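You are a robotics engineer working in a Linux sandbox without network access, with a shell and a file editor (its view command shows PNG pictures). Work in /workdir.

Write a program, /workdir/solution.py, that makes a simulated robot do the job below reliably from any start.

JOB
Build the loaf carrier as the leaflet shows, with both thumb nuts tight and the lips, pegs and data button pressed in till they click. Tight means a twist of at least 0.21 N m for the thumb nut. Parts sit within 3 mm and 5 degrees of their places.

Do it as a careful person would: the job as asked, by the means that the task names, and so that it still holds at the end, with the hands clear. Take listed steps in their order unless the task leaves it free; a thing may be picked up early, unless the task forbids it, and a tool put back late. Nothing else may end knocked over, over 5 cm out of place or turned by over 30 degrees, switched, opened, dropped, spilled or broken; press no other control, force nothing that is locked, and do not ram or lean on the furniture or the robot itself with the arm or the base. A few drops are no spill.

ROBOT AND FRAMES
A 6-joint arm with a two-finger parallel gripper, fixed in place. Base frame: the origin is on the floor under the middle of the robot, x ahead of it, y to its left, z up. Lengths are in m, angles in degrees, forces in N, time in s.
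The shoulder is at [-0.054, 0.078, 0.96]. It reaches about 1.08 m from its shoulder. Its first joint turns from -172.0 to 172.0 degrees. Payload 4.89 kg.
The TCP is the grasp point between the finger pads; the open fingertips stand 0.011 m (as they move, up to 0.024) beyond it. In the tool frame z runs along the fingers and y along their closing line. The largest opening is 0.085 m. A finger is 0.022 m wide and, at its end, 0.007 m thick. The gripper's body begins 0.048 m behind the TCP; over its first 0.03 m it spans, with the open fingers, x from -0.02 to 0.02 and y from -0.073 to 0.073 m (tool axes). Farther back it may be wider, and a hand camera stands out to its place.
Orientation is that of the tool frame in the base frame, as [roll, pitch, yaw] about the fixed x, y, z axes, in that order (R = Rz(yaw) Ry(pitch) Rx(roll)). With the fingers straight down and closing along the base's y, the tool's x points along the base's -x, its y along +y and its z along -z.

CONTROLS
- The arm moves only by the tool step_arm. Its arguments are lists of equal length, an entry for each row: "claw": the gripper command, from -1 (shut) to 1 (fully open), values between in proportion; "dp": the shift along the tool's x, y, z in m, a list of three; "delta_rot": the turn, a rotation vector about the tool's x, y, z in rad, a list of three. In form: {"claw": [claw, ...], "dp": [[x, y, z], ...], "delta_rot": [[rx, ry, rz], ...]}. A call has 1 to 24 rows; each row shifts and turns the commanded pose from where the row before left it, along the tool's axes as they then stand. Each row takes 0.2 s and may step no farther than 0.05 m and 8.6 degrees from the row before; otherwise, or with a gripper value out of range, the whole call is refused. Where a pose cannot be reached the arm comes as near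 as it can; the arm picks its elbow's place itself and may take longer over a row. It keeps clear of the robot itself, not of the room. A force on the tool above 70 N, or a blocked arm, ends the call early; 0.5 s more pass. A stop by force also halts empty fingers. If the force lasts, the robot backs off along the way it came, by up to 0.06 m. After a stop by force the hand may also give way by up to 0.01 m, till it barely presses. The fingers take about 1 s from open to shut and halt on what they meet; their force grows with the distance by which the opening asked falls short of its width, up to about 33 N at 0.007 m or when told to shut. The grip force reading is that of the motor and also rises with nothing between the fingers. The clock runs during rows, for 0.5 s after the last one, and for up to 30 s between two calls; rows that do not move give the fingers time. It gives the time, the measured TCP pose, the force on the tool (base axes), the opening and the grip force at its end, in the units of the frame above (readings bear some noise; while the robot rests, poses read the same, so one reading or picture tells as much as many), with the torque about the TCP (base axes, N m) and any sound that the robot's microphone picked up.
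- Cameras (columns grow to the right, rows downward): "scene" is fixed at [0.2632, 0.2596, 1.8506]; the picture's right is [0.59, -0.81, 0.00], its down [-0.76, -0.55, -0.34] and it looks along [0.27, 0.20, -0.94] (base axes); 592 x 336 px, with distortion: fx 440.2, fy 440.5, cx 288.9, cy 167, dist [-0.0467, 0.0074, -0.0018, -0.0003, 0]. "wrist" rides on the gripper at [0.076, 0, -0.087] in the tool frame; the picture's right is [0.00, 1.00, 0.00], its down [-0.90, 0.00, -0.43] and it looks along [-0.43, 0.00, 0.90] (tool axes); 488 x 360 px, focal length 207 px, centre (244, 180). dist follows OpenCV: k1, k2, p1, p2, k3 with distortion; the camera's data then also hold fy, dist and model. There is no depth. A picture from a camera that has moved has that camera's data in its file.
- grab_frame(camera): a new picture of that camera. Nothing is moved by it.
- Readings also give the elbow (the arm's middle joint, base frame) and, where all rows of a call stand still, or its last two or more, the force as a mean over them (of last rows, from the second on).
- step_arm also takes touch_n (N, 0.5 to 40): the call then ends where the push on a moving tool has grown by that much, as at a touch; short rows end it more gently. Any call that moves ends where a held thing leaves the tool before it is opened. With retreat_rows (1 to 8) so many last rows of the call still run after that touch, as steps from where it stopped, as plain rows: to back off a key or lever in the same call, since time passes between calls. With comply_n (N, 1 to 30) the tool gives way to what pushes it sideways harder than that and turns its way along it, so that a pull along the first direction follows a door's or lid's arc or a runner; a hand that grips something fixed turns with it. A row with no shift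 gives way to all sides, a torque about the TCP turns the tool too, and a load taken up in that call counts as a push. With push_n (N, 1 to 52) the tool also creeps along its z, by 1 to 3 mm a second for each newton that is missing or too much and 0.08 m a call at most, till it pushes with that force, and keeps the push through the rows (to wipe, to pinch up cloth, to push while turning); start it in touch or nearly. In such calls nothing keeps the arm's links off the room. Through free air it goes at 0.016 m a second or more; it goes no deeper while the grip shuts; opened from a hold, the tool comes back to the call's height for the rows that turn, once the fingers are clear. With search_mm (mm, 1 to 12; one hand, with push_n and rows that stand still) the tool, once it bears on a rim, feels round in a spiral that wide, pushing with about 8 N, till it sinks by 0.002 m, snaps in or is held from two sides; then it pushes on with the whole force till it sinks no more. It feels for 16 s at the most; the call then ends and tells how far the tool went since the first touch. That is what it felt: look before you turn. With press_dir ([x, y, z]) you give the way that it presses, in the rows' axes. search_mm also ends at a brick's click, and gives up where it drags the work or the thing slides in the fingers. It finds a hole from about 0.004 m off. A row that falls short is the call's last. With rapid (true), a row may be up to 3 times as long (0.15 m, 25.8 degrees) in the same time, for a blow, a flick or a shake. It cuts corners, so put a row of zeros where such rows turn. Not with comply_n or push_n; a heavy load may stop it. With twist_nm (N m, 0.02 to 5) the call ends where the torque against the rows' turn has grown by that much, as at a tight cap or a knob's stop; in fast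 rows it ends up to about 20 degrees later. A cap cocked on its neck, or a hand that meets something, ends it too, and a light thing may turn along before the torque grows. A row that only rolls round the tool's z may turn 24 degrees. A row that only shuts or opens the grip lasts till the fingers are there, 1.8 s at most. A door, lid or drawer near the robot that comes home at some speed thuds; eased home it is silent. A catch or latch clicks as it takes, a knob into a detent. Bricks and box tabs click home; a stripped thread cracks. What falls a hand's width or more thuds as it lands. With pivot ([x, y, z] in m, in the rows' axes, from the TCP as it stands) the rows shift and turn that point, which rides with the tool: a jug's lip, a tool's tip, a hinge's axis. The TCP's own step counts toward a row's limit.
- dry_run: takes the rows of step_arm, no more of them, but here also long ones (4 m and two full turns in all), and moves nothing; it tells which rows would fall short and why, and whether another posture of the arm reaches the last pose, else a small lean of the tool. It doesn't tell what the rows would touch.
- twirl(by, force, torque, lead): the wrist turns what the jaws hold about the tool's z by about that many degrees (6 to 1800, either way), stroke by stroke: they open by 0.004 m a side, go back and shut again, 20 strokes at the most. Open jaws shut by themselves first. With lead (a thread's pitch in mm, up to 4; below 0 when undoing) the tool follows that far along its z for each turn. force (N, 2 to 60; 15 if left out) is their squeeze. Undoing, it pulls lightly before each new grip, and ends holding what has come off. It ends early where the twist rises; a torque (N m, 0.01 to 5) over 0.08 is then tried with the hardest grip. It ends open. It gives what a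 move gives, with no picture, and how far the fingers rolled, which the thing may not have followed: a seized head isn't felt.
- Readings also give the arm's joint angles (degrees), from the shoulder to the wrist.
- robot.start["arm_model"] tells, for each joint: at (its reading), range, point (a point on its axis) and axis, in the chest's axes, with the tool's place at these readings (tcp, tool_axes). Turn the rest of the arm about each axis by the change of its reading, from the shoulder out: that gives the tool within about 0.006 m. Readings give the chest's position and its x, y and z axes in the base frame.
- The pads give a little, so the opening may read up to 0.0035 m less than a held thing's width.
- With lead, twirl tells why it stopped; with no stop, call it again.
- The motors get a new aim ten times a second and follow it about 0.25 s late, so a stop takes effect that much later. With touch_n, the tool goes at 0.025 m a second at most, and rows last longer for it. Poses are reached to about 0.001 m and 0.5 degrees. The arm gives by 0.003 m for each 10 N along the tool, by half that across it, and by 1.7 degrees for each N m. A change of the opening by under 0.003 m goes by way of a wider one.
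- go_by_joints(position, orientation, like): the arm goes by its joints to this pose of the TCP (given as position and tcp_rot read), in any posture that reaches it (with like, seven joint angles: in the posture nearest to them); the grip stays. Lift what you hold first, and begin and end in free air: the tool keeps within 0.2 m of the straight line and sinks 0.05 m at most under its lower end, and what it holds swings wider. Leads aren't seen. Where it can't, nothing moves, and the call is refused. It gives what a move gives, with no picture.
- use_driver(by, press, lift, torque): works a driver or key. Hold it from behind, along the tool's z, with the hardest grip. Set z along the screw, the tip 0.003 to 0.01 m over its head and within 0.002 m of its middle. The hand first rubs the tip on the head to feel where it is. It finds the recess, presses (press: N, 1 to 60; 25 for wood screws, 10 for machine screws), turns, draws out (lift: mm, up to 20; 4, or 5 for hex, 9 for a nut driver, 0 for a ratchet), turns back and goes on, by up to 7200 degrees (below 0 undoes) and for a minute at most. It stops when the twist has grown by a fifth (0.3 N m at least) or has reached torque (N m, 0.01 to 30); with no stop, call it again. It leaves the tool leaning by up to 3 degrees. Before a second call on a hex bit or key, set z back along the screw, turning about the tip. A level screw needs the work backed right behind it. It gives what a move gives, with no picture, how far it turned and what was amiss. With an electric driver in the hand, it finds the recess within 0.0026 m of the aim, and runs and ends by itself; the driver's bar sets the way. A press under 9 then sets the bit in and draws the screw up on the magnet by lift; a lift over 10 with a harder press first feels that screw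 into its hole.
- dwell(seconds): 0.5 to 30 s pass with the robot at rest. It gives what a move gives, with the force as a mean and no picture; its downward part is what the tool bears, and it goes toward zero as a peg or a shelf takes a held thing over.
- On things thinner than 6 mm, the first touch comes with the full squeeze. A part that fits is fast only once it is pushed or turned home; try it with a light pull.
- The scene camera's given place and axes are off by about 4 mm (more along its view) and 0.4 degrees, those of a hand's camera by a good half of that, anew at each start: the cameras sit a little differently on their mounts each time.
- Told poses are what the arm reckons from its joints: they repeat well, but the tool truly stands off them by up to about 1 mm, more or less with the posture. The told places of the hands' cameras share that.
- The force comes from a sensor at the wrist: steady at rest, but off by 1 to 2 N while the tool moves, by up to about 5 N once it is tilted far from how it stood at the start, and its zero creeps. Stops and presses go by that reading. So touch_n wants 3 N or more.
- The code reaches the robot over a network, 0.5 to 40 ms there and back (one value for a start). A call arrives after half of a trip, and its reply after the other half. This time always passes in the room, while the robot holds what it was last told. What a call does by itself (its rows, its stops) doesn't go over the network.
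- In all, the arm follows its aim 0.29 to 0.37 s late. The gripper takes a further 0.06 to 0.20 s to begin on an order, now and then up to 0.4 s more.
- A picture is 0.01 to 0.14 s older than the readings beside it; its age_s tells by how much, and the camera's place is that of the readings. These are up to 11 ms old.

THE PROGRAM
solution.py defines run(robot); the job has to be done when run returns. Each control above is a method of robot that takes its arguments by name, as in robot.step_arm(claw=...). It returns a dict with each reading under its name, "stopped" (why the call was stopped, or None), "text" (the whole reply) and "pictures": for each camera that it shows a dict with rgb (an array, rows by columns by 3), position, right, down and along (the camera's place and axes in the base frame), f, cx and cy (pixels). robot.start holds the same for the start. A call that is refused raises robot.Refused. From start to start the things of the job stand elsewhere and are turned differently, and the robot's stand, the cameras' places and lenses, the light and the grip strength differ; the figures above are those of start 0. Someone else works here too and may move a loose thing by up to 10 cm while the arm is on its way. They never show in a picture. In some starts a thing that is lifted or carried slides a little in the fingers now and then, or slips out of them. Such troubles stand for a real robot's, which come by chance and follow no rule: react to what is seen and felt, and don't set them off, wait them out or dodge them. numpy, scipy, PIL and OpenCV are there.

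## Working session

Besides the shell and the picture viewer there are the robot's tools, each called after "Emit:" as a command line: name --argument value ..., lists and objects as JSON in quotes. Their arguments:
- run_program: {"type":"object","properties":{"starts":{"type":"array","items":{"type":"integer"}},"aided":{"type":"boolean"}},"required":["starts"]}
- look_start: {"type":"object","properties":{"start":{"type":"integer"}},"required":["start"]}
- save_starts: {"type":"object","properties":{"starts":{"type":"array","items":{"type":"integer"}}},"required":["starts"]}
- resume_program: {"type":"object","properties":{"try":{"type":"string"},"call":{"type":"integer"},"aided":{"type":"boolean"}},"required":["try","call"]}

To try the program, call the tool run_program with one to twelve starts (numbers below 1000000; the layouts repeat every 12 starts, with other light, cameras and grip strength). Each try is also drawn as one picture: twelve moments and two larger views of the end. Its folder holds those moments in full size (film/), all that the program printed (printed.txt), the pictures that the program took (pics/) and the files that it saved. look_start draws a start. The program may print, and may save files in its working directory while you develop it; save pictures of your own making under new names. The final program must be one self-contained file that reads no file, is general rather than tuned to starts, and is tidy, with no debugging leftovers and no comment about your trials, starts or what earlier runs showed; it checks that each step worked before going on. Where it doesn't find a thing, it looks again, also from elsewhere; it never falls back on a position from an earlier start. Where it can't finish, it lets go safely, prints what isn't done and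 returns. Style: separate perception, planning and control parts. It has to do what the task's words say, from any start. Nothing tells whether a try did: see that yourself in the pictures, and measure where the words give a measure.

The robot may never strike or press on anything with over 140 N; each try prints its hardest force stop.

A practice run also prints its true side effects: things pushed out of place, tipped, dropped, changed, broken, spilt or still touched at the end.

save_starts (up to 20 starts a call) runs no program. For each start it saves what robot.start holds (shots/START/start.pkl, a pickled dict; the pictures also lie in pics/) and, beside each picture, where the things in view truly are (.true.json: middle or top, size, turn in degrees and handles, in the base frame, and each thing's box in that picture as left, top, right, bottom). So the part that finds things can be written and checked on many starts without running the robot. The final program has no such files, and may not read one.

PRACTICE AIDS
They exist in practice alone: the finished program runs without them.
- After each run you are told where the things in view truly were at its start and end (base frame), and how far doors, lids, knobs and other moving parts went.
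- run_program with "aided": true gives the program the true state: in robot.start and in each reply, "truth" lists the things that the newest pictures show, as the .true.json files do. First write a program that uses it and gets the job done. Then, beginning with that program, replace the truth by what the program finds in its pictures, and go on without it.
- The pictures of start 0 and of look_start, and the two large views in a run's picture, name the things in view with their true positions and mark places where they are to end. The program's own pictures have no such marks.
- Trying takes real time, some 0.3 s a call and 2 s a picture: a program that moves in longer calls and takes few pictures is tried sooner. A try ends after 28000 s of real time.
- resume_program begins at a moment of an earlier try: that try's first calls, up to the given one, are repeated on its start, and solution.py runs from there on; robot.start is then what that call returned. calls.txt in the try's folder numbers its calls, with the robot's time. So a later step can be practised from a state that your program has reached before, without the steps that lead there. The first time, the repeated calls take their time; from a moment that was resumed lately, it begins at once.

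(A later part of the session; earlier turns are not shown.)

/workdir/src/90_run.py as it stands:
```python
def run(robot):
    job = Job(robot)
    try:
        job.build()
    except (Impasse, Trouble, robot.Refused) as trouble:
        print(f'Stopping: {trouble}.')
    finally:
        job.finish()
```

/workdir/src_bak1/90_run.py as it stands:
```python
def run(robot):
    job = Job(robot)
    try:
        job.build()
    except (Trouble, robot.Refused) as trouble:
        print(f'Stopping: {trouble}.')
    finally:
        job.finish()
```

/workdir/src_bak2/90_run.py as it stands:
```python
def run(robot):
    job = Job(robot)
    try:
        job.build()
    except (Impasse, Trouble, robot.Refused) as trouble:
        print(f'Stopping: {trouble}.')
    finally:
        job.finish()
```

```bash
cd /workdir && wc -l src/*.py && cat build.sh && ls runs | tail -12
```

```text
    13 src/00_head.py
   267 src/10_geometry.py
   239 src/20_parts.py
   321 src/30_fit.py
   355 src/40_find.py
   280 src/45_scene.py
   211 src/50_reach.py
   250 src/60_grasps.py
   196 src/65_strategy.py
   116 src/70_arm.py
   402 src/75_hand.py
   237 src/80_job.py
     8 src/90_run.py
  2895 total
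#!/bin/sh
cd /workdir
cat src/[0-8]*.py > core.py
cat src/[0-8]*.py ${1:-src/90_run.py} > solution.py
020_start20
020_start21
020_start22
020_start23
021_start13
021_start14
021_start20
021_start21
022_start12
022_start15
022_start19
022_start23
```

```bash
cd /workdir && cat src/00_head.py src/10_geometry.py src/20_parts.py
```

```text
"""Builds the loaf carrier."""

import copy
import itertools
from collections import namedtuple
from functools import cached_property, lru_cache

import cv2
import numpy as np
from scipy import ndimage
from scipy.spatial import cKDTree
from scipy.spatial.transform import Rotation

# ======================================================================
# Geometry: frames and solids
# ======================================================================

X, Y, Z = np.eye(3)


def unit(v):
    v = np.asarray(v, float)
    return v / np.maximum(np.linalg.norm(v, axis=-1, keepdims=True), 1e-12)


def turn(axis, degrees):
    return Rotation.from_rotvec(unit(axis) * np.radians(degrees)).as_matrix()


def pose(p=(0, 0, 0), R=None):
    T = np.eye(4)
    T[:3, 3] = p
    if R is not None:
        T[:3, :3] = R
    return T


def inverse(T):
    return pose(-T[:3, :3].T @ T[:3, 3], T[:3, :3].T)


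def apply(T, points):
    return np.asarray(points, float) @ T[:3, :3].T + T[:3, 3]


def shifted(T, by):
    return pose(T[:3, 3] + by, T[:3, :3])


def turned(T, axis, degrees, about=None):
    """T turned about an axis through a point (its own origin by default)."""
    about = T[:3, 3] if about is None else np.asarray(about, float)
    R = turn(axis, degrees)
    return pose(about + R @ (T[:3, 3] - about), R @ T[:3, :3])


def angle_between(a, b):
    return float(np.degrees(np.arccos(np.clip(unit(a) @ unit(b), -1, 1))))


def rotation_between(a, b):
    """The smallest rotation that takes direction a to direction b."""
    axis = np.cross(unit(a), unit(b))
    if np.linalg.norm(axis) < 1e-9:
        axis = np.cross(a, X if abs(unit(a)[0]) < 0.9 else Z)
    return turn(axis, angle_between(a, b))


def gap(A, B):
    """Distance (m) and angle (degrees) between two poses."""
    angle = Rotation.from_matrix(A[:3, :3].T @ B[:3, :3]).magnitude()
    return float(np.linalg.norm(A[:3, 3] - B[:3, 3])), float(np.degrees(angle))


def blend(A, B, s):
    spin = Rotation.from_matrix(A[:3, :3].T @ B[:3, :3]).as_rotvec()
    return pose(A[:3, 3] + s * (B[:3, 3] - A[:3, 3]),
                A[:3, :3] @ Rotation.from_rotvec(s * spin).as_matrix())


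def heading(v):
    return float(np.degrees(np.arctan2(v[1], v[0])))


def tilt(T):
    return angle_between(T[:3, 2], Z)


def wrap(degrees, period=360.0):
    return (degrees + period / 2) % period - period / 2


class Solids:
    """A set of boxes and upright cylinders, each in a frame of its own."""

    def __init__(self, frames=(), halves=(), rounds=()):
        self.frames = np.array(frames, float).reshape(-1, 4, 4)
        self.halves = np.array(halves, float).reshape(-1, 3)
        self.rounds = np.array(rounds, bool).reshape(-1)

    def __len__(self):
        return len(self.rounds)

    @staticmethod
    def join(sets):
        sets = list(sets) or [Solids()]
        return Solids(np.concatenate([s.frames for s in sets]),
                      np.concatenate([s.halves for s in sets]),
                      np.concatenate([s.rounds for s in sets]))

    def moved(self, T):
        return Solids(T @ self.frames, self.halves, self.rounds)

    def grown(self, by):
        return Solids(self.frames, np.maximum(self.halves + by, 1e-5), self.rounds)

    def subset(self, keep):
        return Solids(self.frames[keep], self.halves[keep], self.rounds[keep])

    def near(self, point, radius):
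        return self.subset(self.distances([point])[:, 0] < radius)

    def _local(self, points):
        offsets = np.asarray(points, float)[None] - self.frames[:, None, :3, 3]
        return offsets @ self.frames[:, :3, :3]

    def distances(self, points):
        """Signed distance from each solid (rows) to each point (columns)."""
        q = np.abs(self._local(points))
        d = q - self.halves[:, None]
        r = self.rounds
        d[r, :, 0] = np.hypot(q[r, :, 0], q[r, :, 1]) - self.halves[r, None, 0]
        d[r, :, 1] = -1.0
        outside = np.maximum(d, 0)
        return np.sqrt(np.einsum('spk,spk->sp', outside, outside)) + np.minimum(d.max(axis=2), 0)

    def distance(self, points):
        if not len(self):
            return np.full(len(points), 1.0)
        return self.distances(points).min(axis=0)

    def hide(self, eye, points):
        """Tells for each point whether a solid lies between it and the eye."""
        if not len(self) or not len(points):
            return np.zeros(len(points), bool)
        o = self._local([eye])
        d = self._local(points) - o
        d[np.abs(d) < 1e-12] = 1e-12
        h = self.halves[:, None]
        a, b = (-h - o) / d, (h - o) / d
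        enter, leave = np.minimum(a, b), np.maximum(a, b)
        r = self.rounds
        qa = (d[r, :, :2] ** 2).sum(axis=2)
        qb = (d[r, :, :2] * o[r, :, :2]).sum(axis=2)
        qc = (o[r, :, :2] ** 2).sum(axis=2) - h[r, :, 0] ** 2
        disc = qb ** 2 - qa * qc
        root = np.sqrt(np.maximum(disc, 0))
        enter[r, :, 0] = np.where(disc > 0, (-qb - root) / qa, 2.0)
        leave[r, :, 0] = (-qb + root) / qa
        enter, leave = enter.max(axis=2), leave.min(axis=2)
        return ((enter < leave) & (enter < 1) & (leave > 0)).any(axis=0)

    def skin(self, spacing):
        """Points spread over the surfaces."""
        out = []
        for T, h, is_round in zip(self.frames, self.halves, self.rounds):
            ticks = [np.linspace(-e, e, int(np.ceil(2 * e / spacing)) + 1) for e in h]
            grid = np.stack(np.meshgrid(*ticks, indexing='ij'), -1).reshape(-1, 3)
            grid = grid[(np.abs(np.abs(grid) - h) < 1e-9).any(axis=1)]
            if is_round:
                reach = np.abs(grid[:, :2]).max(axis=1, keepdims=True)
                grid[:, :2] = unit(grid[:, :2]) * reach
            out.append(apply(T, grid))
        return np.concatenate(out)


class Shape:
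    """A rigid part: solids for contact and occlusion, edges for fitting it to pictures."""

    SPACING = 0.003

    def __init__(self):
        self.solids = Solids()
        self.points = np.zeros((0, 3))
        self.tangents = np.zeros((0, 3))
        self.inward = np.zeros((0, 3))      # on a hole's rim: the way into the hole
        self.tubes = []

    def _edges(self, points, tangents, inward=0.0):
        self.points = np.vstack([self.points, points])
        self.tangents = np.vstack([self.tangents, np.broadcast_to(tangents, points.shape)])
        self.inward = np.vstack([self.inward, np.broadcast_to(inward, points.shape)])
        return self

    def solid(self, T, half, is_round=False):
        self.solids = Solids.join([self.solids, Solids([T], [half], [is_round])])
        return self

    def block(self, low, high):
        low, high = np.array(low, float), np.array(high, float)
        return self.solid(pose((low + high) / 2), np.abs(high - low) / 2)

    def line(self, a, b, spacing=None):
        a, b = np.array(a, float), np.array(b, float)
        n = max(2, int(round(np.linalg.norm(b - a) / (spacing or self.SPACING))))
        s = (np.arange(n) + 1.0) / (n + 1)
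        return self._edges(a + s[:, None] * (b - a), unit(b - a))

    def loop(self, corners, spacing=None):
        for a, b in zip(corners, np.roll(corners, -1, axis=0)):
            self.line(a, b, spacing)
        return self

    def prism(self, corners, depth, spacing=None):
        corners = np.array(corners, float)
        self.loop(corners, spacing).loop(corners + depth, spacing)
        for c in corners:
            self.line(c, c + depth, spacing)
        return self

    def box(self, low, high, spacing=None):
        (a, b, c), (d, e, f) = low, high
        self.prism([(a, b, c), (d, b, c), (d, e, c), (a, e, c)], (0, 0, f - c), spacing)
        return self.block(low, high)

    def circle(self, x, y, z, r, hole=False):
        n = int(np.clip(2 * np.pi * r / 0.002, 14, 40))
        a = (np.arange(n) + 0.5) * 2 * np.pi / n
        out = np.stack([np.cos(a), np.sin(a), 0 * a], 1)
        return self._edges((x, y, z) + r * out, np.cross(Z, out), -out if hole else 0.0)

    def hole(self, x, y, z, r):
        return self.circle(x, y, z, r, hole=True)

    def cylinder(self, x, y, z0, z1, r, rims=(True, True)):
        for z, shown in zip((z0, z1), rims):
            if shown:
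                self.circle(x, y, z, r)
        self.tubes.append((x, y, z0, z1, r))
        return self.solid(pose((x, y, (z0 + z1) / 2)), (r, r, (z1 - z0) / 2), True)

    def add(self, other, T):
        """Takes in another shape that stands upright at T."""
        self.solids = Solids.join([self.solids, other.solids.moved(T)])
        self.tubes += [(*apply(T, (x, y, z0)), z1 + T[2, 3], r) for x, y, z0, z1, r in other.tubes]
        R = T[:3, :3].T
        return self._edges(apply(T, other.points), other.tangents @ R, other.inward @ R)

    @cached_property
    def skin(self):
        return self.solids.skin(0.005)

    @cached_property
    def middle(self):
        return np.mean(self.extent(np.eye(3)), axis=0)

    def extent(self, R):
        """The lowest and highest coordinates of the shape, turned by R."""
        points = self.skin @ R.T
        return points.min(axis=0), points.max(axis=0)

    def outline(self, eye):
        """Edge points, tangents and hole directions as seen from an eye in the part's frame."""
        points, tangents, inward = [self.points], [self.tangents], [self.inward]
        for x, y, z0, z1, r in self.tubes:
            away = eye[:2] - (x, y)
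            far = np.linalg.norm(away)
            if far < 1.5 * r:
                continue
            n = max(2, int(round((z1 - z0) / self.SPACING)))
            heights = z0 + (z1 - z0) * (np.arange(n) + 1.0) / (n + 1)
            for side in (-1, 1):
                a = np.arctan2(away[1], away[0]) + side * np.arccos(r / far)
                points.append(np.stack([np.full(n, x + r * np.cos(a)),
                                        np.full(n, y + r * np.sin(a)), heights], 1))
                tangents.append(np.tile(Z, (n, 1)))
                inward.append(np.zeros((n, 3)))
        return np.vstack(points), np.vstack(tangents), np.vstack(inward)


# ======================================================================
# Parts: their shapes and their places on the carrier floor
# ======================================================================
# The floor's frame lies in the middle of its top face, x toward the fence, z up.

BENCH_Z = 0.74
PLATE = 0.016                       # thickness of the floor and of the racks
REST_HEIGHT = 0.012
FENCE_X, LIP_X, SLOT_X, DOWEL_X = 0.046, -0.057, -0.004, -0.044
END_Y, SLOT_Y, LIP_Y, PIN_Y = 0.196, 0.064, 0.128, 0.034
ROD_YS = (0.16, 0.096, 0.032, -0.032, -0.096, -0.16)
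RAIL_Z, RAIL_TOP, TIE_TOP = 0.116, 0.124, 0.141
PIN_HEIGHT, DOWEL_HEIGHT, TIP_LENGTH, STUB = 0.011, 0.016, 0.011, 0.007
NUT_BOSS, NUT_HEIGHT = 0.007, 0.019
PITCH = 1.25                        # mm


def floor_shape():
    s = Shape().box((-0.066, -0.204, -PLATE), (0.066, 0.204, 0), 0.006)
    for y in ROD_YS:
        s.hole(FENCE_X, y, 0, 0.0042)
    for side in (-1, 1):
        s.loop([(SLOT_X + a * 0.0254, side * SLOT_Y + b * 0.0054, 0)
                for a, b in ((-1, -1), (1, -1), (1, 1), (-1, 1))])
        s.cylinder(FENCE_X, side * END_Y, 0, TIE_TOP, 0.004, rims=(False, True))
        s.cylinder(DOWEL_X, side * END_Y, 0, DOWEL_HEIGHT, 0.003, rims=(False, True))
        for y in (-LIP_Y, 0, LIP_Y):
            s.cylinder(LIP_X, y + side * PIN_Y, 0, PIN_HEIGHT, 0.0025, rims=(False, False))
    return s


def lip_shape():
    s = Shape().box((-0.007, -0.048, 0), (0.007, 0.048, 0.016))
    for y, z in itertools.product((-PIN_Y, PIN_Y), (0, 0.016)):
        s.hole(0, y, z, 0.0027)
    return s


def divider_shape():
    half = [(0.025, -0.011), (0.025, 0), (0.04, 0), (0.04, 0.062), (0.028, 0.074)]
    corners = half + [(-x, z) for x, z in reversed(half)]
    s = Shape().prism([(x, -0.005, z) for x, z in corners], (0, 0.01, 0))
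    s.block((-0.04, -0.005, 0), (0.04, 0.005, 0.062))
    s.block((-0.028, -0.005, -0.0), (0.028, 0.005, 0.074))
    s.block((-0.025, -0.005, -0.011), (0.025, 0.005, 0.001))
    for side in (-1, 1):
        s.solid(pose((side * 0.028, 0, 0.062), turn(Y, 45)), (0.00848, 0.005, 0.00848))
    return s


def end_plate_shape():
    corners = [(-0.066, 0), (0.066, 0), (0.066, 0.116), (-0.022, 0.116), (-0.022, 0.076),
               (-0.066, 0.076)]
    s = Shape().prism([(x, -0.008, z) for x, z in corners], (0, 0.016, 0))
    s.block((-0.066, -0.008, 0), (0.066, 0.008, 0.076))
    s.block((-0.022, -0.008, 0), (0.066, 0.008, 0.116))
    for z in (0, 0.116):
        s.hole(FENCE_X, 0, z, 0.0044)
    for z in (0, 0.076):
        s.hole(DOWEL_X, 0, z, 0.0034)
    return s


def rod_shape():
    s = Shape().cylinder(0, 0, 0, RAIL_Z, 0.006)
    s.cylinder(0, 0, RAIL_Z, RAIL_Z + 0.007, 0.004, rims=(True, False))
    s.cylinder(0, 0, -0.007, 0, 0.004, rims=(False, True))
    for z in (-TIP_LENGTH, RAIL_Z + TIP_LENGTH):
        s.circle(0, 0, z, 0.002)
    return s.solid(pose((0, 0, RAIL_Z / 2)), (0.002, 0.002, RAIL_Z / 2 + TIP_LENGTH), True)


def rail_shape():
    s = Shape().box((-0.02, -0.204, 0), (0.02, 0.204, 0.008), 0.006)
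    holes = [(y, 0.00465) for y in ROD_YS + (-END_Y, END_Y)]
    for y, r in holes + [(-SLOT_Y, 0.00415), (SLOT_Y, 0.00415), (0, 0.00565)]:
        s.hole(0, y, 0.008, r)
    return s


def nut_shape():
    s = Shape().cylinder(0, 0, NUT_BOSS, NUT_HEIGHT, 0.0158)
    s.cylinder(0, 0, 0, NUT_BOSS + 0.001, 0.008, rims=(True, False))
    return s.hole(0, 0, NUT_HEIGHT, 0.0039).hole(0, 0, 0, 0.0039)


def peg_shape():
    s = Shape().cylinder(0, 0, -STUB, 0.001, 0.003, rims=(False, False))
    s.cylinder(0, 0, 0, 0.004, 0.01).cylinder(0, 0, 0.003, 0.015, 0.0064, rims=(False, False))
    s.cylinder(0, 0, 0.014, 0.025, 0.01).circle(0, 0, 0.028, 0.007)
    return s.solid(pose((0, 0, 0.0265)), (0.007, 0.007, 0.0015), True)


def button_shape():
    s = Shape().cylinder(0, 0, -STUB, 0.001, 0.0045, rims=(False, False))
    s.cylinder(0, 0, 0, 0.0143, 0.012).circle(0, 0, 0.016, 0.0105)
    return s.solid(pose((0, 0, 0.015)), (0.0105, 0.0105, 0.001), True)


def plate_rack_shape():
    return Shape().box((-0.152, -0.075, -PLATE), (0.152, 0.075, 0), 0.006)


def rod_rack_shape():
    s = Shape().box((-0.13, -0.082, -PLATE), (0.13, 0.082, 0), 0.006)
    return s.hole(-0.03, -0.058, 0, 0.0042).hole(-0.03, 0, 0, 0.0057).hole(-0.03, 0.058, 0, 0.0042)


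def rest_shape():
    s = Shape().block((-0.006, -0.125, -0.012), (0.006, 0.125, -0.004))
    for y in (-0.128, 0.128):
        s.box((-0.031, y - 0.005, -0.012), (0.031, y + 0.005, 0))
    return s


def leaflet_shape():
    """The leaflet leans back on a stand; the frame lies in the middle of its lower edge."""
    lean = turn(Y, 30)
    s = Shape().loop([lean @ (0, y, z) for y, z in
                      ((-0.21, 0), (0.21, 0), (0.21, 0.297), (-0.21, 0.297))], 0.01)
    s.solid(pose(lean @ (0.003, 0, 0.1485), lean), (0.003, 0.21, 0.1485))
    return s.block((0.008, -0.21, 0), (0.16, 0.21, 0.005))


SHAPES = {'floor': floor_shape(), 'lip': lip_shape(), 'divider': divider_shape(),
          'end plate': end_plate_shape(), 'rod': rod_shape(), 'rail': rail_shape(),
          'nut': nut_shape(), 'peg': peg_shape(), 'button': button_shape(),
          'plate rack': plate_rack_shape(), 'rod rack': rod_rack_shape(),
          'rest': rest_shape(), 'leaflet': leaflet_shape()}

BENCH = Shape().block((-1, -2, BENCH_Z - 0.5), (2, 2, BENCH_Z)).solids

STOCK = {'plate rack': [(kind, (x, y, z)) for kind, x, z in
                        (('divider', -0.096, 0), ('end plate', 0.074, -0.012)) for y in (-0.04, 0.04)],
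         'rod rack': [('rod', (x, y, 0)) for x in (0.045, 0.105) for y in (-0.058, 0, 0.058)]}
SLOTS = {'plate rack': STOCK['plate rack'] + [('end plate', (-0.078, 0, 0))],
         'rod rack': STOCK['rod rack'] + [('peg', (-0.03, -0.058, 0)), ('peg', (-0.03, 0.058, 0)),
                                          ('button', (-0.03, 0, 0))]}

PLACES = {'lip': [(LIP_X, y, 0) for y in (LIP_Y, 0, -LIP_Y)],
          'divider': [(SLOT_X, y, 0) for y in (SLOT_Y, -SLOT_Y)],
          'end plate': [(0, y, 0) for y in (END_Y, -END_Y)],
          'rod': [(FENCE_X, y, 0) for y in ROD_YS],
          'rail': [(FENCE_X, 0, RAIL_Z)],
          'nut': [(FENCE_X, y, RAIL_TOP) for y in (END_Y, -END_Y)],
          'button': [(FENCE_X, 0, RAIL_TOP)],
          'peg': [(FENCE_X, y, RAIL_TOP) for y in (SLOT_Y, -SLOT_Y)]}

# The height above its place at which a part first meets what it goes into or over.
ENTRY = {'lip': PIN_HEIGHT, 'divider': 0.011, 'end plate': TIE_TOP, 'rod': TIP_LENGTH,
         'rail': TIE_TOP - RAIL_Z, 'nut': TIE_TOP - RAIL_TOP, 'peg': STUB, 'button': STUB}

STUBBY = ('nut', 'peg', 'button')
ROUND = ('rod',) + STUBBY
SNAPS = ('lip', 'peg', 'button')

# The ways in which a part can rest, as the upward direction in its own frame. They are
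# ranked by the number of quarter turns in the hand that it takes to set the part upright.
RESTS = {'lip': [(Z, 0), (Y, 1), (-Y, 1), (X, 2)],
         'divider': [(Z, 0), (Y, 1)],
         'end plate': [(Z, 0), (-X, 1), (Y, 2), (-Y, 2)],
         'rod': [(X, 1)],
         'rail': [(Z, 0)],
         'nut': [(Z, 0), (X, 1), (-X, 1), (-Z, 2)],
         'peg': [(Z, 0), (X, 1), (-X, 1), (-Z, 2)],
         'button': [(Z, 0), (X, 1), (-X, 1), (-Z, 2)]}


def resting(kind, up, point, yaw=0.0, level=BENCH_Z):
    """The pose of a part that rests on a level, with its middle over a point."""
    shape, R = SHAPES[kind], turn(Z, yaw) @ rotation_between(up, Z)
    middle = R @ shape.middle
    return pose((point[0] - middle[0], point[1] - middle[1], level - shape.extent(R)[0][2]), R)


# ---- the hand, in the tool frame --------------------------------------

FULL_OPENING = 0.085
CAMERA_AT = np.array([0.076, 0, -0.087])


def fingertip_z(opening):
    """How far the fingertips stand beyond the TCP; the linkage swings them on an arc."""
    return 0.011 + np.sqrt(0.0575 ** 2 - (opening / 2 - 0.0057) ** 2) - 0.044


def _bar(shape, a, b, half_x, half_thickness):
    """A flat link between two (y, z) points."""
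    a, b = np.array((0, *a)), np.array((0, *b))
    along = unit(b - a)
    shape.solid(pose((a + b) / 2, np.stack([X, np.cross(along, X), along], 1)),
                (half_x, half_thickness, np.linalg.norm(b - a) / 2))


@lru_cache(maxsize=64)
def finger_solids(opening):
    s, tip, y = Shape(), fingertip_z(opening), opening / 2
    shut = 1 - opening / FULL_OPENING
    crank = (0.063 - 0.005 * shut ** 2, -0.088 + 0.024 * shut)
    for k in (-1, 1):
        s.block((-0.011, k * y, tip - 0.0375), (0.011, k * (y + 0.0075), tip))
        s.block((-0.008, k * (y + 0.004), tip - 0.045), (0.008, k * (y + 0.0135), tip - 0.007))
        s.block((-0.014, k * (y + 0.002), tip - 0.055), (0.014, k * (y + 0.031), tip - 0.04))
        _bar(s, (k * 0.013, -0.077), (k * (y + 0.008), tip - 0.044), 0.02, 0.007)
        _bar(s, (k * crank[0], crank[1] - 0.004), (k * (y + 0.025), tip - 0.045), 0.014, 0.007)
        _bar(s, (k * 0.03, -0.083), (k * crank[0], crank[1]), 0.014, 0.008)
    return s.solids


def pads_shape():
    """The edges of the fully open pads that the hand's camera sees."""
    s = Shape()
    for k in (-1, 1):
        face, inner, outer = k * 0.0427, k * 0.044, k * 0.04923
        s.line((0.011, inner, -0.0265), (0.011, inner, 0.007), 0.005)
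        s.line((0.011, outer, -0.0265), (0.011, outer, -0.003), 0.005)
        s.line((0.011, inner, -0.0265), (0.011, outer, -0.0265), 0.002)
        s.line((-0.011, face, -0.0265), (-0.011, face, 0.007), 0.005)
        s.line((-0.008, face, 0.011), (0.008, face, 0.011), 0.004)
    return s


def palm_solids():
    s = Shape().solid(pose((0, 0, -0.125)), (0.038, 0.038, 0.03), True)
    s.block((-0.031, -0.042, -0.1), (0.031, 0.042, -0.07))
    s.block((-0.02, -0.028, -0.075), (0.02, 0.028, -0.047))
    s.block((-0.057, -0.022, -0.13), (-0.025, 0.022, -0.084))
    return s.solids


def camera_solids():
    R = turn(Y, -25.5)
    s = Shape().solid(pose((0.0825, 0, -0.1), R), (0.015, 0.022, 0.015))
    return s.solid(pose((0.058, 0, -0.114), R), (0.025, 0.012, 0.005)).solids


PADS, PALM, CAMERA_BODY = pads_shape(), palm_solids(), camera_solids()
```

```bash
cd /workdir && cat src/30_fit.py
```

```text
# ======================================================================
# Perception, part 1: pictures and the fitting of shapes to them
# ======================================================================

class Thing:
    """A thing in the room. While it is held, `grip` is its pose in the tool frame."""

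    def __init__(self, kind, T, shape=None):
        self.kind, self.T, self.shape = kind, T, shape or SHAPES[kind]
        self.grip = None
        self.place = None           # its pose on the floor, once it is mounted
        self.fast = False           # clicked in or screwed tight, if it needs to be
        self.match = 0.0            # how well the pictures agreed with it the last time
        self.doubt = 0.4            # a poorer match than this calls for a closer look
        self.focus = None           # solids near which its edges count most
        self.failed = set()         # the holds that have not worked on it where it lies

    @property
    def p(self):
        return self.T[:3, 3]

    @property
    def middle(self):
        return apply(self.T, self.shape.middle)

    def pose_in(self, view):
        return self.T if self.grip is None else view.tool @ self.grip

    def solids(self, view=None):
        return self.shape.solids.moved(self.T if view is None else self.pose_in(view))


class Mount:
    """How the hand's camera truly sits, relative to its told pose."""

    def __init__(self):
        self.error = np.eye(4)


class View:
    """One picture of the hand's camera with the tool's pose and opening."""

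    def __init__(self, picture, tool, opening, mount):
        axes = np.stack([picture[k] for k in ('right', 'down', 'along')], 1)
        self.told = pose(picture['position'], Rotation.from_matrix(axes).as_matrix())
        self.tool, self.opening, self.mount = tool, round(float(opening), 4), mount
        self.f, self.centre = picture['f'], np.array([picture['cx'], picture['cy']]) - PIXEL_ORIGIN
        self.rgb = np.ascontiguousarray(picture['rgb'][:, :, :3])
        self.size = np.array(self.rgb.shape[1::-1])
        self._slopes = self._hand = self.colours = None

    @property
    def camera(self):
        return self.told @ self.mount.error

    @property
    def eye(self):
        return self.camera[:3, 3]

    def project(self, points):
        """Pixel coordinates and depth."""
        q = apply(inverse(self.camera), points)
        depth = np.maximum(q[..., 2], 1e-3)
        return self.centre + self.f * q[..., :2] / depth[..., None], q[..., 2]

    def rays(self, pixels):
        xy = (np.asarray(pixels, float) - self.centre) / self.f
        return np.concatenate([xy, np.ones_like(xy[..., :1])], -1) @ self.camera[:3, :3].T

    def on_level(self, pixels, z):
        d = self.rays(pixels)
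        return self.eye + d * ((z - self.eye[2]) / np.minimum(d[..., 2], -1e-3))[..., None]

    def inside(self, pixels, depth, border=4):
        return (depth > 0.02) & ((pixels > border) & (pixels < self.size - 1 - border)).all(axis=-1)

    def hand(self, with_palm=True):
        """The hand's solids in the base frame."""
        return Solids.join([finger_solids(self.opening)] + [PALM] * with_palm).moved(self.tool)

    def hand_mask(self):
        """The pixels that the hand covers, with a rim."""
        if self._hand is None:
            self._hand = self.cover(self.hand().grown(0.002))
        return self._hand

    def cover(self, solids):
        """The pixels that some solids cover."""
        mask = np.zeros(self.rgb.shape[:2], np.uint8)
        a = np.arange(12) * np.pi / 6
        ring = np.stack([np.cos(a), np.sin(a)], 1)
        drum = np.array([(x, y, z) for x, y in ring for z in (-1, 1)])
        cube = np.array(list(itertools.product((-1, 1), repeat=3)))
        to_camera = inverse(self.camera)
        for T, half, is_round in zip(solids.frames, solids.halves, solids.rounds):
            q = apply(to_camera @ T, half * (drum if is_round else cube))
            front, behind = q[q[:, 2] > 0.01], q[q[:, 2] <= 0.01, None]
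            if len(front):
                cut = front + (behind - front) * (front[:, 2:] - 0.01) / (front - behind)[..., 2:]
                q = np.vstack([front, cut.reshape(-1, 3)])
                pixels = self.centre + self.f * q[:, :2] / q[:, 2:]
                cv2.fillConvexPoly(mask, cv2.convexHull(np.round(pixels * 4).astype(np.int32)), 1,
                                   shift=2)
        return mask > 0

    def slopes(self, pixels, normals):
        """The colour's slope across and along edges with the given normals."""
        if self._slopes is None:
            image = self.rgb.astype(np.float32)
            self._slopes = [ndimage.gaussian_filter(image, (0.8, 0.8, 0), order=order)
                            for order in ((0, 1, 0), (1, 0, 0))]
        gx, gy = (sample(g, pixels, cv2.INTER_CUBIC) for g in self._slopes)
        nx, ny = normals[..., :1], normals[..., 1:]
        return gx * nx + gy * ny, gy * nx - gx * ny


PIXEL_ORIGIN = 0.5


def sample(image, pixels, method=cv2.INTER_LINEAR):
    shape = pixels.shape[:-1]
    flat = pixels.reshape(-1, 2).astype(np.float32)
    count = len(flat)
    flat = np.concatenate([flat, np.zeros((-count % 256 or (0 if count else 256), 2), np.float32)])
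    out = cv2.remap(image, flat.reshape(-1, 256, 2), None, method)
    return out.reshape((-1,) + image.shape[2:])[:count].reshape(shape + image.shape[2:])


class Edges:
    """The edge points of one thing that one view should show."""

    def __init__(self, thing, view, others):
        self.thing, self.view = thing, view
        T, eye = thing.pose_in(view), view.eye
        local, tangents, inward = thing.shape.outline(apply(inverse(T), eye))
        points = apply(T, local)
        pixels, depth = view.project(points)
        keep = np.flatnonzero(view.inside(pixels, depth))
        if len(keep) and thing.shape is not PADS:
            nearer = points[keep] + 0.0012 * unit(eye - points[keep])
            blockers = [thing.solids(view).grown(-0.0002)]
            blockers += [o.solids(view).grown(0.0003) for o in others if o is not thing]
            blockers.append(view.hand(with_palm=thing.grip is None).grown(0.0012))
            keep = keep[~Solids.join(blockers).hide(eye, nearer)]
        points, pixels = points[keep], pixels[keep]
        along = view.project(points + 1e-4 * tangents[keep] @ T[:3, :3].T)[0] - pixels
        self.normals = unit(along)[:, ::-1] * (1, -1)
        into = view.project(points + 1e-4 * inward[keep] @ T[:3, :3].T)[0] - pixels
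        self.dark_side = np.sign((into * self.normals).sum(axis=1)) * inward[keep].any(axis=1)
        self.local = local[keep]
        self.weight = self._distinctness(pixels)
        if thing.focus is not None:
            self.weight *= 3 / (1 + (np.maximum(thing.focus.distance(points), 0) / 0.035) ** 2)
        if thing.grip is not None and thing.shape is not PADS:
            self.weight *= 0.4 + 1.6 * self.normals[:, 1] ** 2      # a slide moves the cross edges

    def _distinctness(self, pixels):
        """Edges with a parallel one close beside them blur together and count little."""
        weight = np.ones(len(pixels))
        if len(pixels) > 1:
            i, j = cKDTree(pixels).query_pairs(5.0, output_type='ndarray').T
            across = np.abs(((pixels[i] - pixels[j]) * self.normals[i]).sum(axis=1))
            parallel = np.abs((self.normals[i] * self.normals[j]).sum(axis=1)) > 0.97
            close = parallel & (across > 0.5) & (across < 2.8)
            close &= (self.dark_side[i] == 0) | (self.dark_side[j] == 0)
            weight[i[close]] = weight[j[close]] = 0.15
        return weight

    def __len__(self):
        return len(self.local)

    def strength(self, pixels):
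        """Edge strength at pixels (..., point, 2), zero where the edge runs another way."""
        across, along = self.view.slopes(pixels, self.normals)
        size = np.sqrt((across ** 2).mean(axis=-1))
        wrong = self.dark_side * across.mean(axis=-1) > 0
        return np.where(wrong | (np.sqrt((along ** 2).mean(axis=-1)) > 0.9 * size), 0, size)

    def scores(self, poses):
        """For each pose of the thing, how many of the points lie on edges of the picture."""
        points = self.local @ poses[:, :3, :3].transpose(0, 2, 1) + poses[:, None, :3, 3]
        s = self.strength(self.view.project(points)[0])
        return (np.maximum(s - 0.8, 0) / (s + 2.5)) @ self.weight

    def match(self, radius):
        """Looks along each normal for the picture's edge."""
        pixels = self.view.project(apply(self.thing.pose_in(self.view), self.local))[0]
        steps = np.arange(-radius - 0.5, radius + 0.51, 0.5)
        s = self.strength(pixels + steps[:, None, None] * self.normals)
        peak = (s[1:-1] >= s[:-2]) & (s[1:-1] > s[2:]) & (s[1:-1] > 1.5)
        merit = peak * np.sqrt(s[1:-1]) * np.exp(-(steps[1:-1, None] / radius) ** 2)
        k, n = merit.argmax(axis=0) + 1, np.arange(len(self))
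        a, b, c = s[k - 1, n], s[k, n], s[k + 1, n]
        offset = steps[k] + 0.25 * np.clip((a - c) / np.minimum(a - 2 * b + c, -1e-6), -1, 1)
        self.target = pixels + offset[:, None] * self.normals
        self.found = merit.max(axis=0) > 0
        self.trust = self.found * self.weight * np.minimum(b / 8, 1) ** 2
        self.offset = offset

    def equations(self):
        """Residuals (pixels) and their slopes by the thing's pose and by the camera's."""
        view, T = self.view, self.thing.pose_in(self.view)
        points = apply(T, self.local)
        q = apply(inverse(view.camera), points)
        xy = q[:, :2] / q[:, 2:]
        residual = ((view.centre + view.f * xy - self.target) * self.normals).sum(axis=1)
        d = np.column_stack([self.normals, -(self.normals * xy).sum(axis=1)]) * view.f / q[:, 2:]
        d_local = d @ view.camera[:3, :3].T @ T[:3, :3]
        return (residual, np.hstack([d_local, np.cross(self.local, d_local)]),
                -np.hstack([d, np.cross(q, d)]))


def nudged(T, step):
    return T @ pose(step[:3], Rotation.from_rotvec(step[3:]).as_matrix())


def difference(T0, T):
    D = inverse(T0) @ T
    return np.r_[D[:3, 3], Rotation.from_matrix(D[:3, :3]).as_rotvec()]


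def freedom(shift, angle, axes=None, pivot=(0, 0, 0)):
    """Prior information on a pose: how far (m, degrees) it may move along and about
    some axes through a pivot, both given in the thing's own frame."""
    sigma = np.r_[np.broadcast_to(shift, 3), np.radians(np.broadcast_to(angle, 3))]
    A = np.eye(3) if axes is None else np.asarray(axes).T
    to_axes = np.block([[A, -A @ np.cross(np.eye(3), pivot)], [np.zeros((3, 3)), A]])
    scaled = to_axes / np.maximum(sigma, 1e-6)[:, None]
    return scaled.T @ scaled


def on_bench(thing, shift=0.02, spin=20.0, rise=0.0, tilt=0.0):
    """Prior for a thing that can slide and spin on a level surface."""
    return freedom((shift, shift, rise), (tilt, tilt, spin), axes=thing.T[:3, :3].T,
                   pivot=apply(inverse(thing.T), thing.middle))


EDGE_NOISE = 0.8        # pixels; generous, as neighbouring points err alike


def fit(priors, views, others=(), radii=(5, 3, 2, 1.5), mount=None):
    """Moves the things in `priors` till their edges lie on those in the views.
    With `mount` the camera's seat is fitted too."""
    things = list(priors)
    slot = {t: slice(6 * i, 6 * i + 6) for i, t in enumerate(things)}
    n = 6 * len(things) + 6
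    seat = slice(n - 6, n)
    state = lambda t: t.T if t.grip is None else t.grip
    first = {t: state(t) for t in things}
    everything = list(dict.fromkeys([*others, *things]))
    for round_, radius in enumerate(radii):
        if round_ % 2 == 0:
            edges = [Edges(t, v, everything) for v in views for t in things]
            edges = [e for e in edges if len(e)]
        for e in edges:
            e.match(radius)
        for _ in range(3):
            H, g = np.zeros((n, n)), np.zeros(n)
            for t in things:
                H[slot[t], slot[t]] = priors[t]
                g[slot[t]] = priors[t] @ difference(first[t], state(t))
            H[seat, seat] = freedom(0.003, 0.4) if mount else np.eye(6)
            if mount:
                g[seat] = H[seat, seat] @ difference(np.eye(4), mount.error)
            for e in edges:
                residual, by_thing, by_camera = e.equations()
                w = e.trust / (1 + (residual / (0.3 * radius)) ** 2) / EDGE_NOISE ** 2
                J = np.hstack([by_thing, by_camera * bool(mount)])
                index = np.r_[slot[e.thing], seat]
                H[np.ix_(index, index)] += J.T @ (w[:, None] * J)
                g[index] += J.T @ (w * residual)
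            step = -np.linalg.solve(H, g)
            for t in things:
                if t.grip is None:
                    t.T = nudged(t.T, step[slot[t]])
                else:
                    t.grip = nudged(t.grip, step[slot[t]])
            if mount:
                mount.error = nudged(mount.error, step[seat])


def grid(*spans):
    """All combinations of offsets, from (reach, step) for each of the six coordinates."""
    ticks = [np.arange(-round(reach / step), round(reach / step) + 1) * step if reach else [0.0]
             for reach, step in spans]
    return np.array(list(itertools.product(*ticks)))


def motions(offsets, pivot):
    """Rigid motions about a pivot, from rows of shifts (m) and rotation vectors (degrees)."""
    M = np.tile(np.eye(4), (len(offsets), 1, 1))
    M[:, :3, :3] = Rotation.from_rotvec(np.radians(offsets[:, 3:])).as_matrix()
    M[:, :3, 3] = pivot + offsets[:, :3] - M[:, :3, :3] @ pivot
    return M


def scores(thing, views, others, moves):
    """How many of a thing's edge points lie on edges after each of some moves (given in the
    tool frame if it is held), and how many points there are."""
    total, count = np.zeros(len(moves)), 0.0
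    for view in views:
        edges = Edges(thing, view, others)
        if len(edges):
            poses = moves @ thing.T if thing.grip is None else view.tool @ moves @ thing.grip
            total += np.concatenate([edges.scores(part) for part in
                                     np.array_split(poses, len(poses) * len(edges) // 200000 + 1)])
            count += edges.weight.sum()
    return total, max(count, 1.0)


def sweep(thing, views, others, moves, penalty=0.0):
    """Makes the best of some moves. Returns the share of the points that then lie on edges."""
    total, count = scores(thing, views, others, moves)
    best = np.argmax(total - penalty)
    if thing.grip is None:
        thing.T = moves[best] @ thing.T
    else:
        thing.grip = moves[best] @ thing.grip
    return total[best] / count
```

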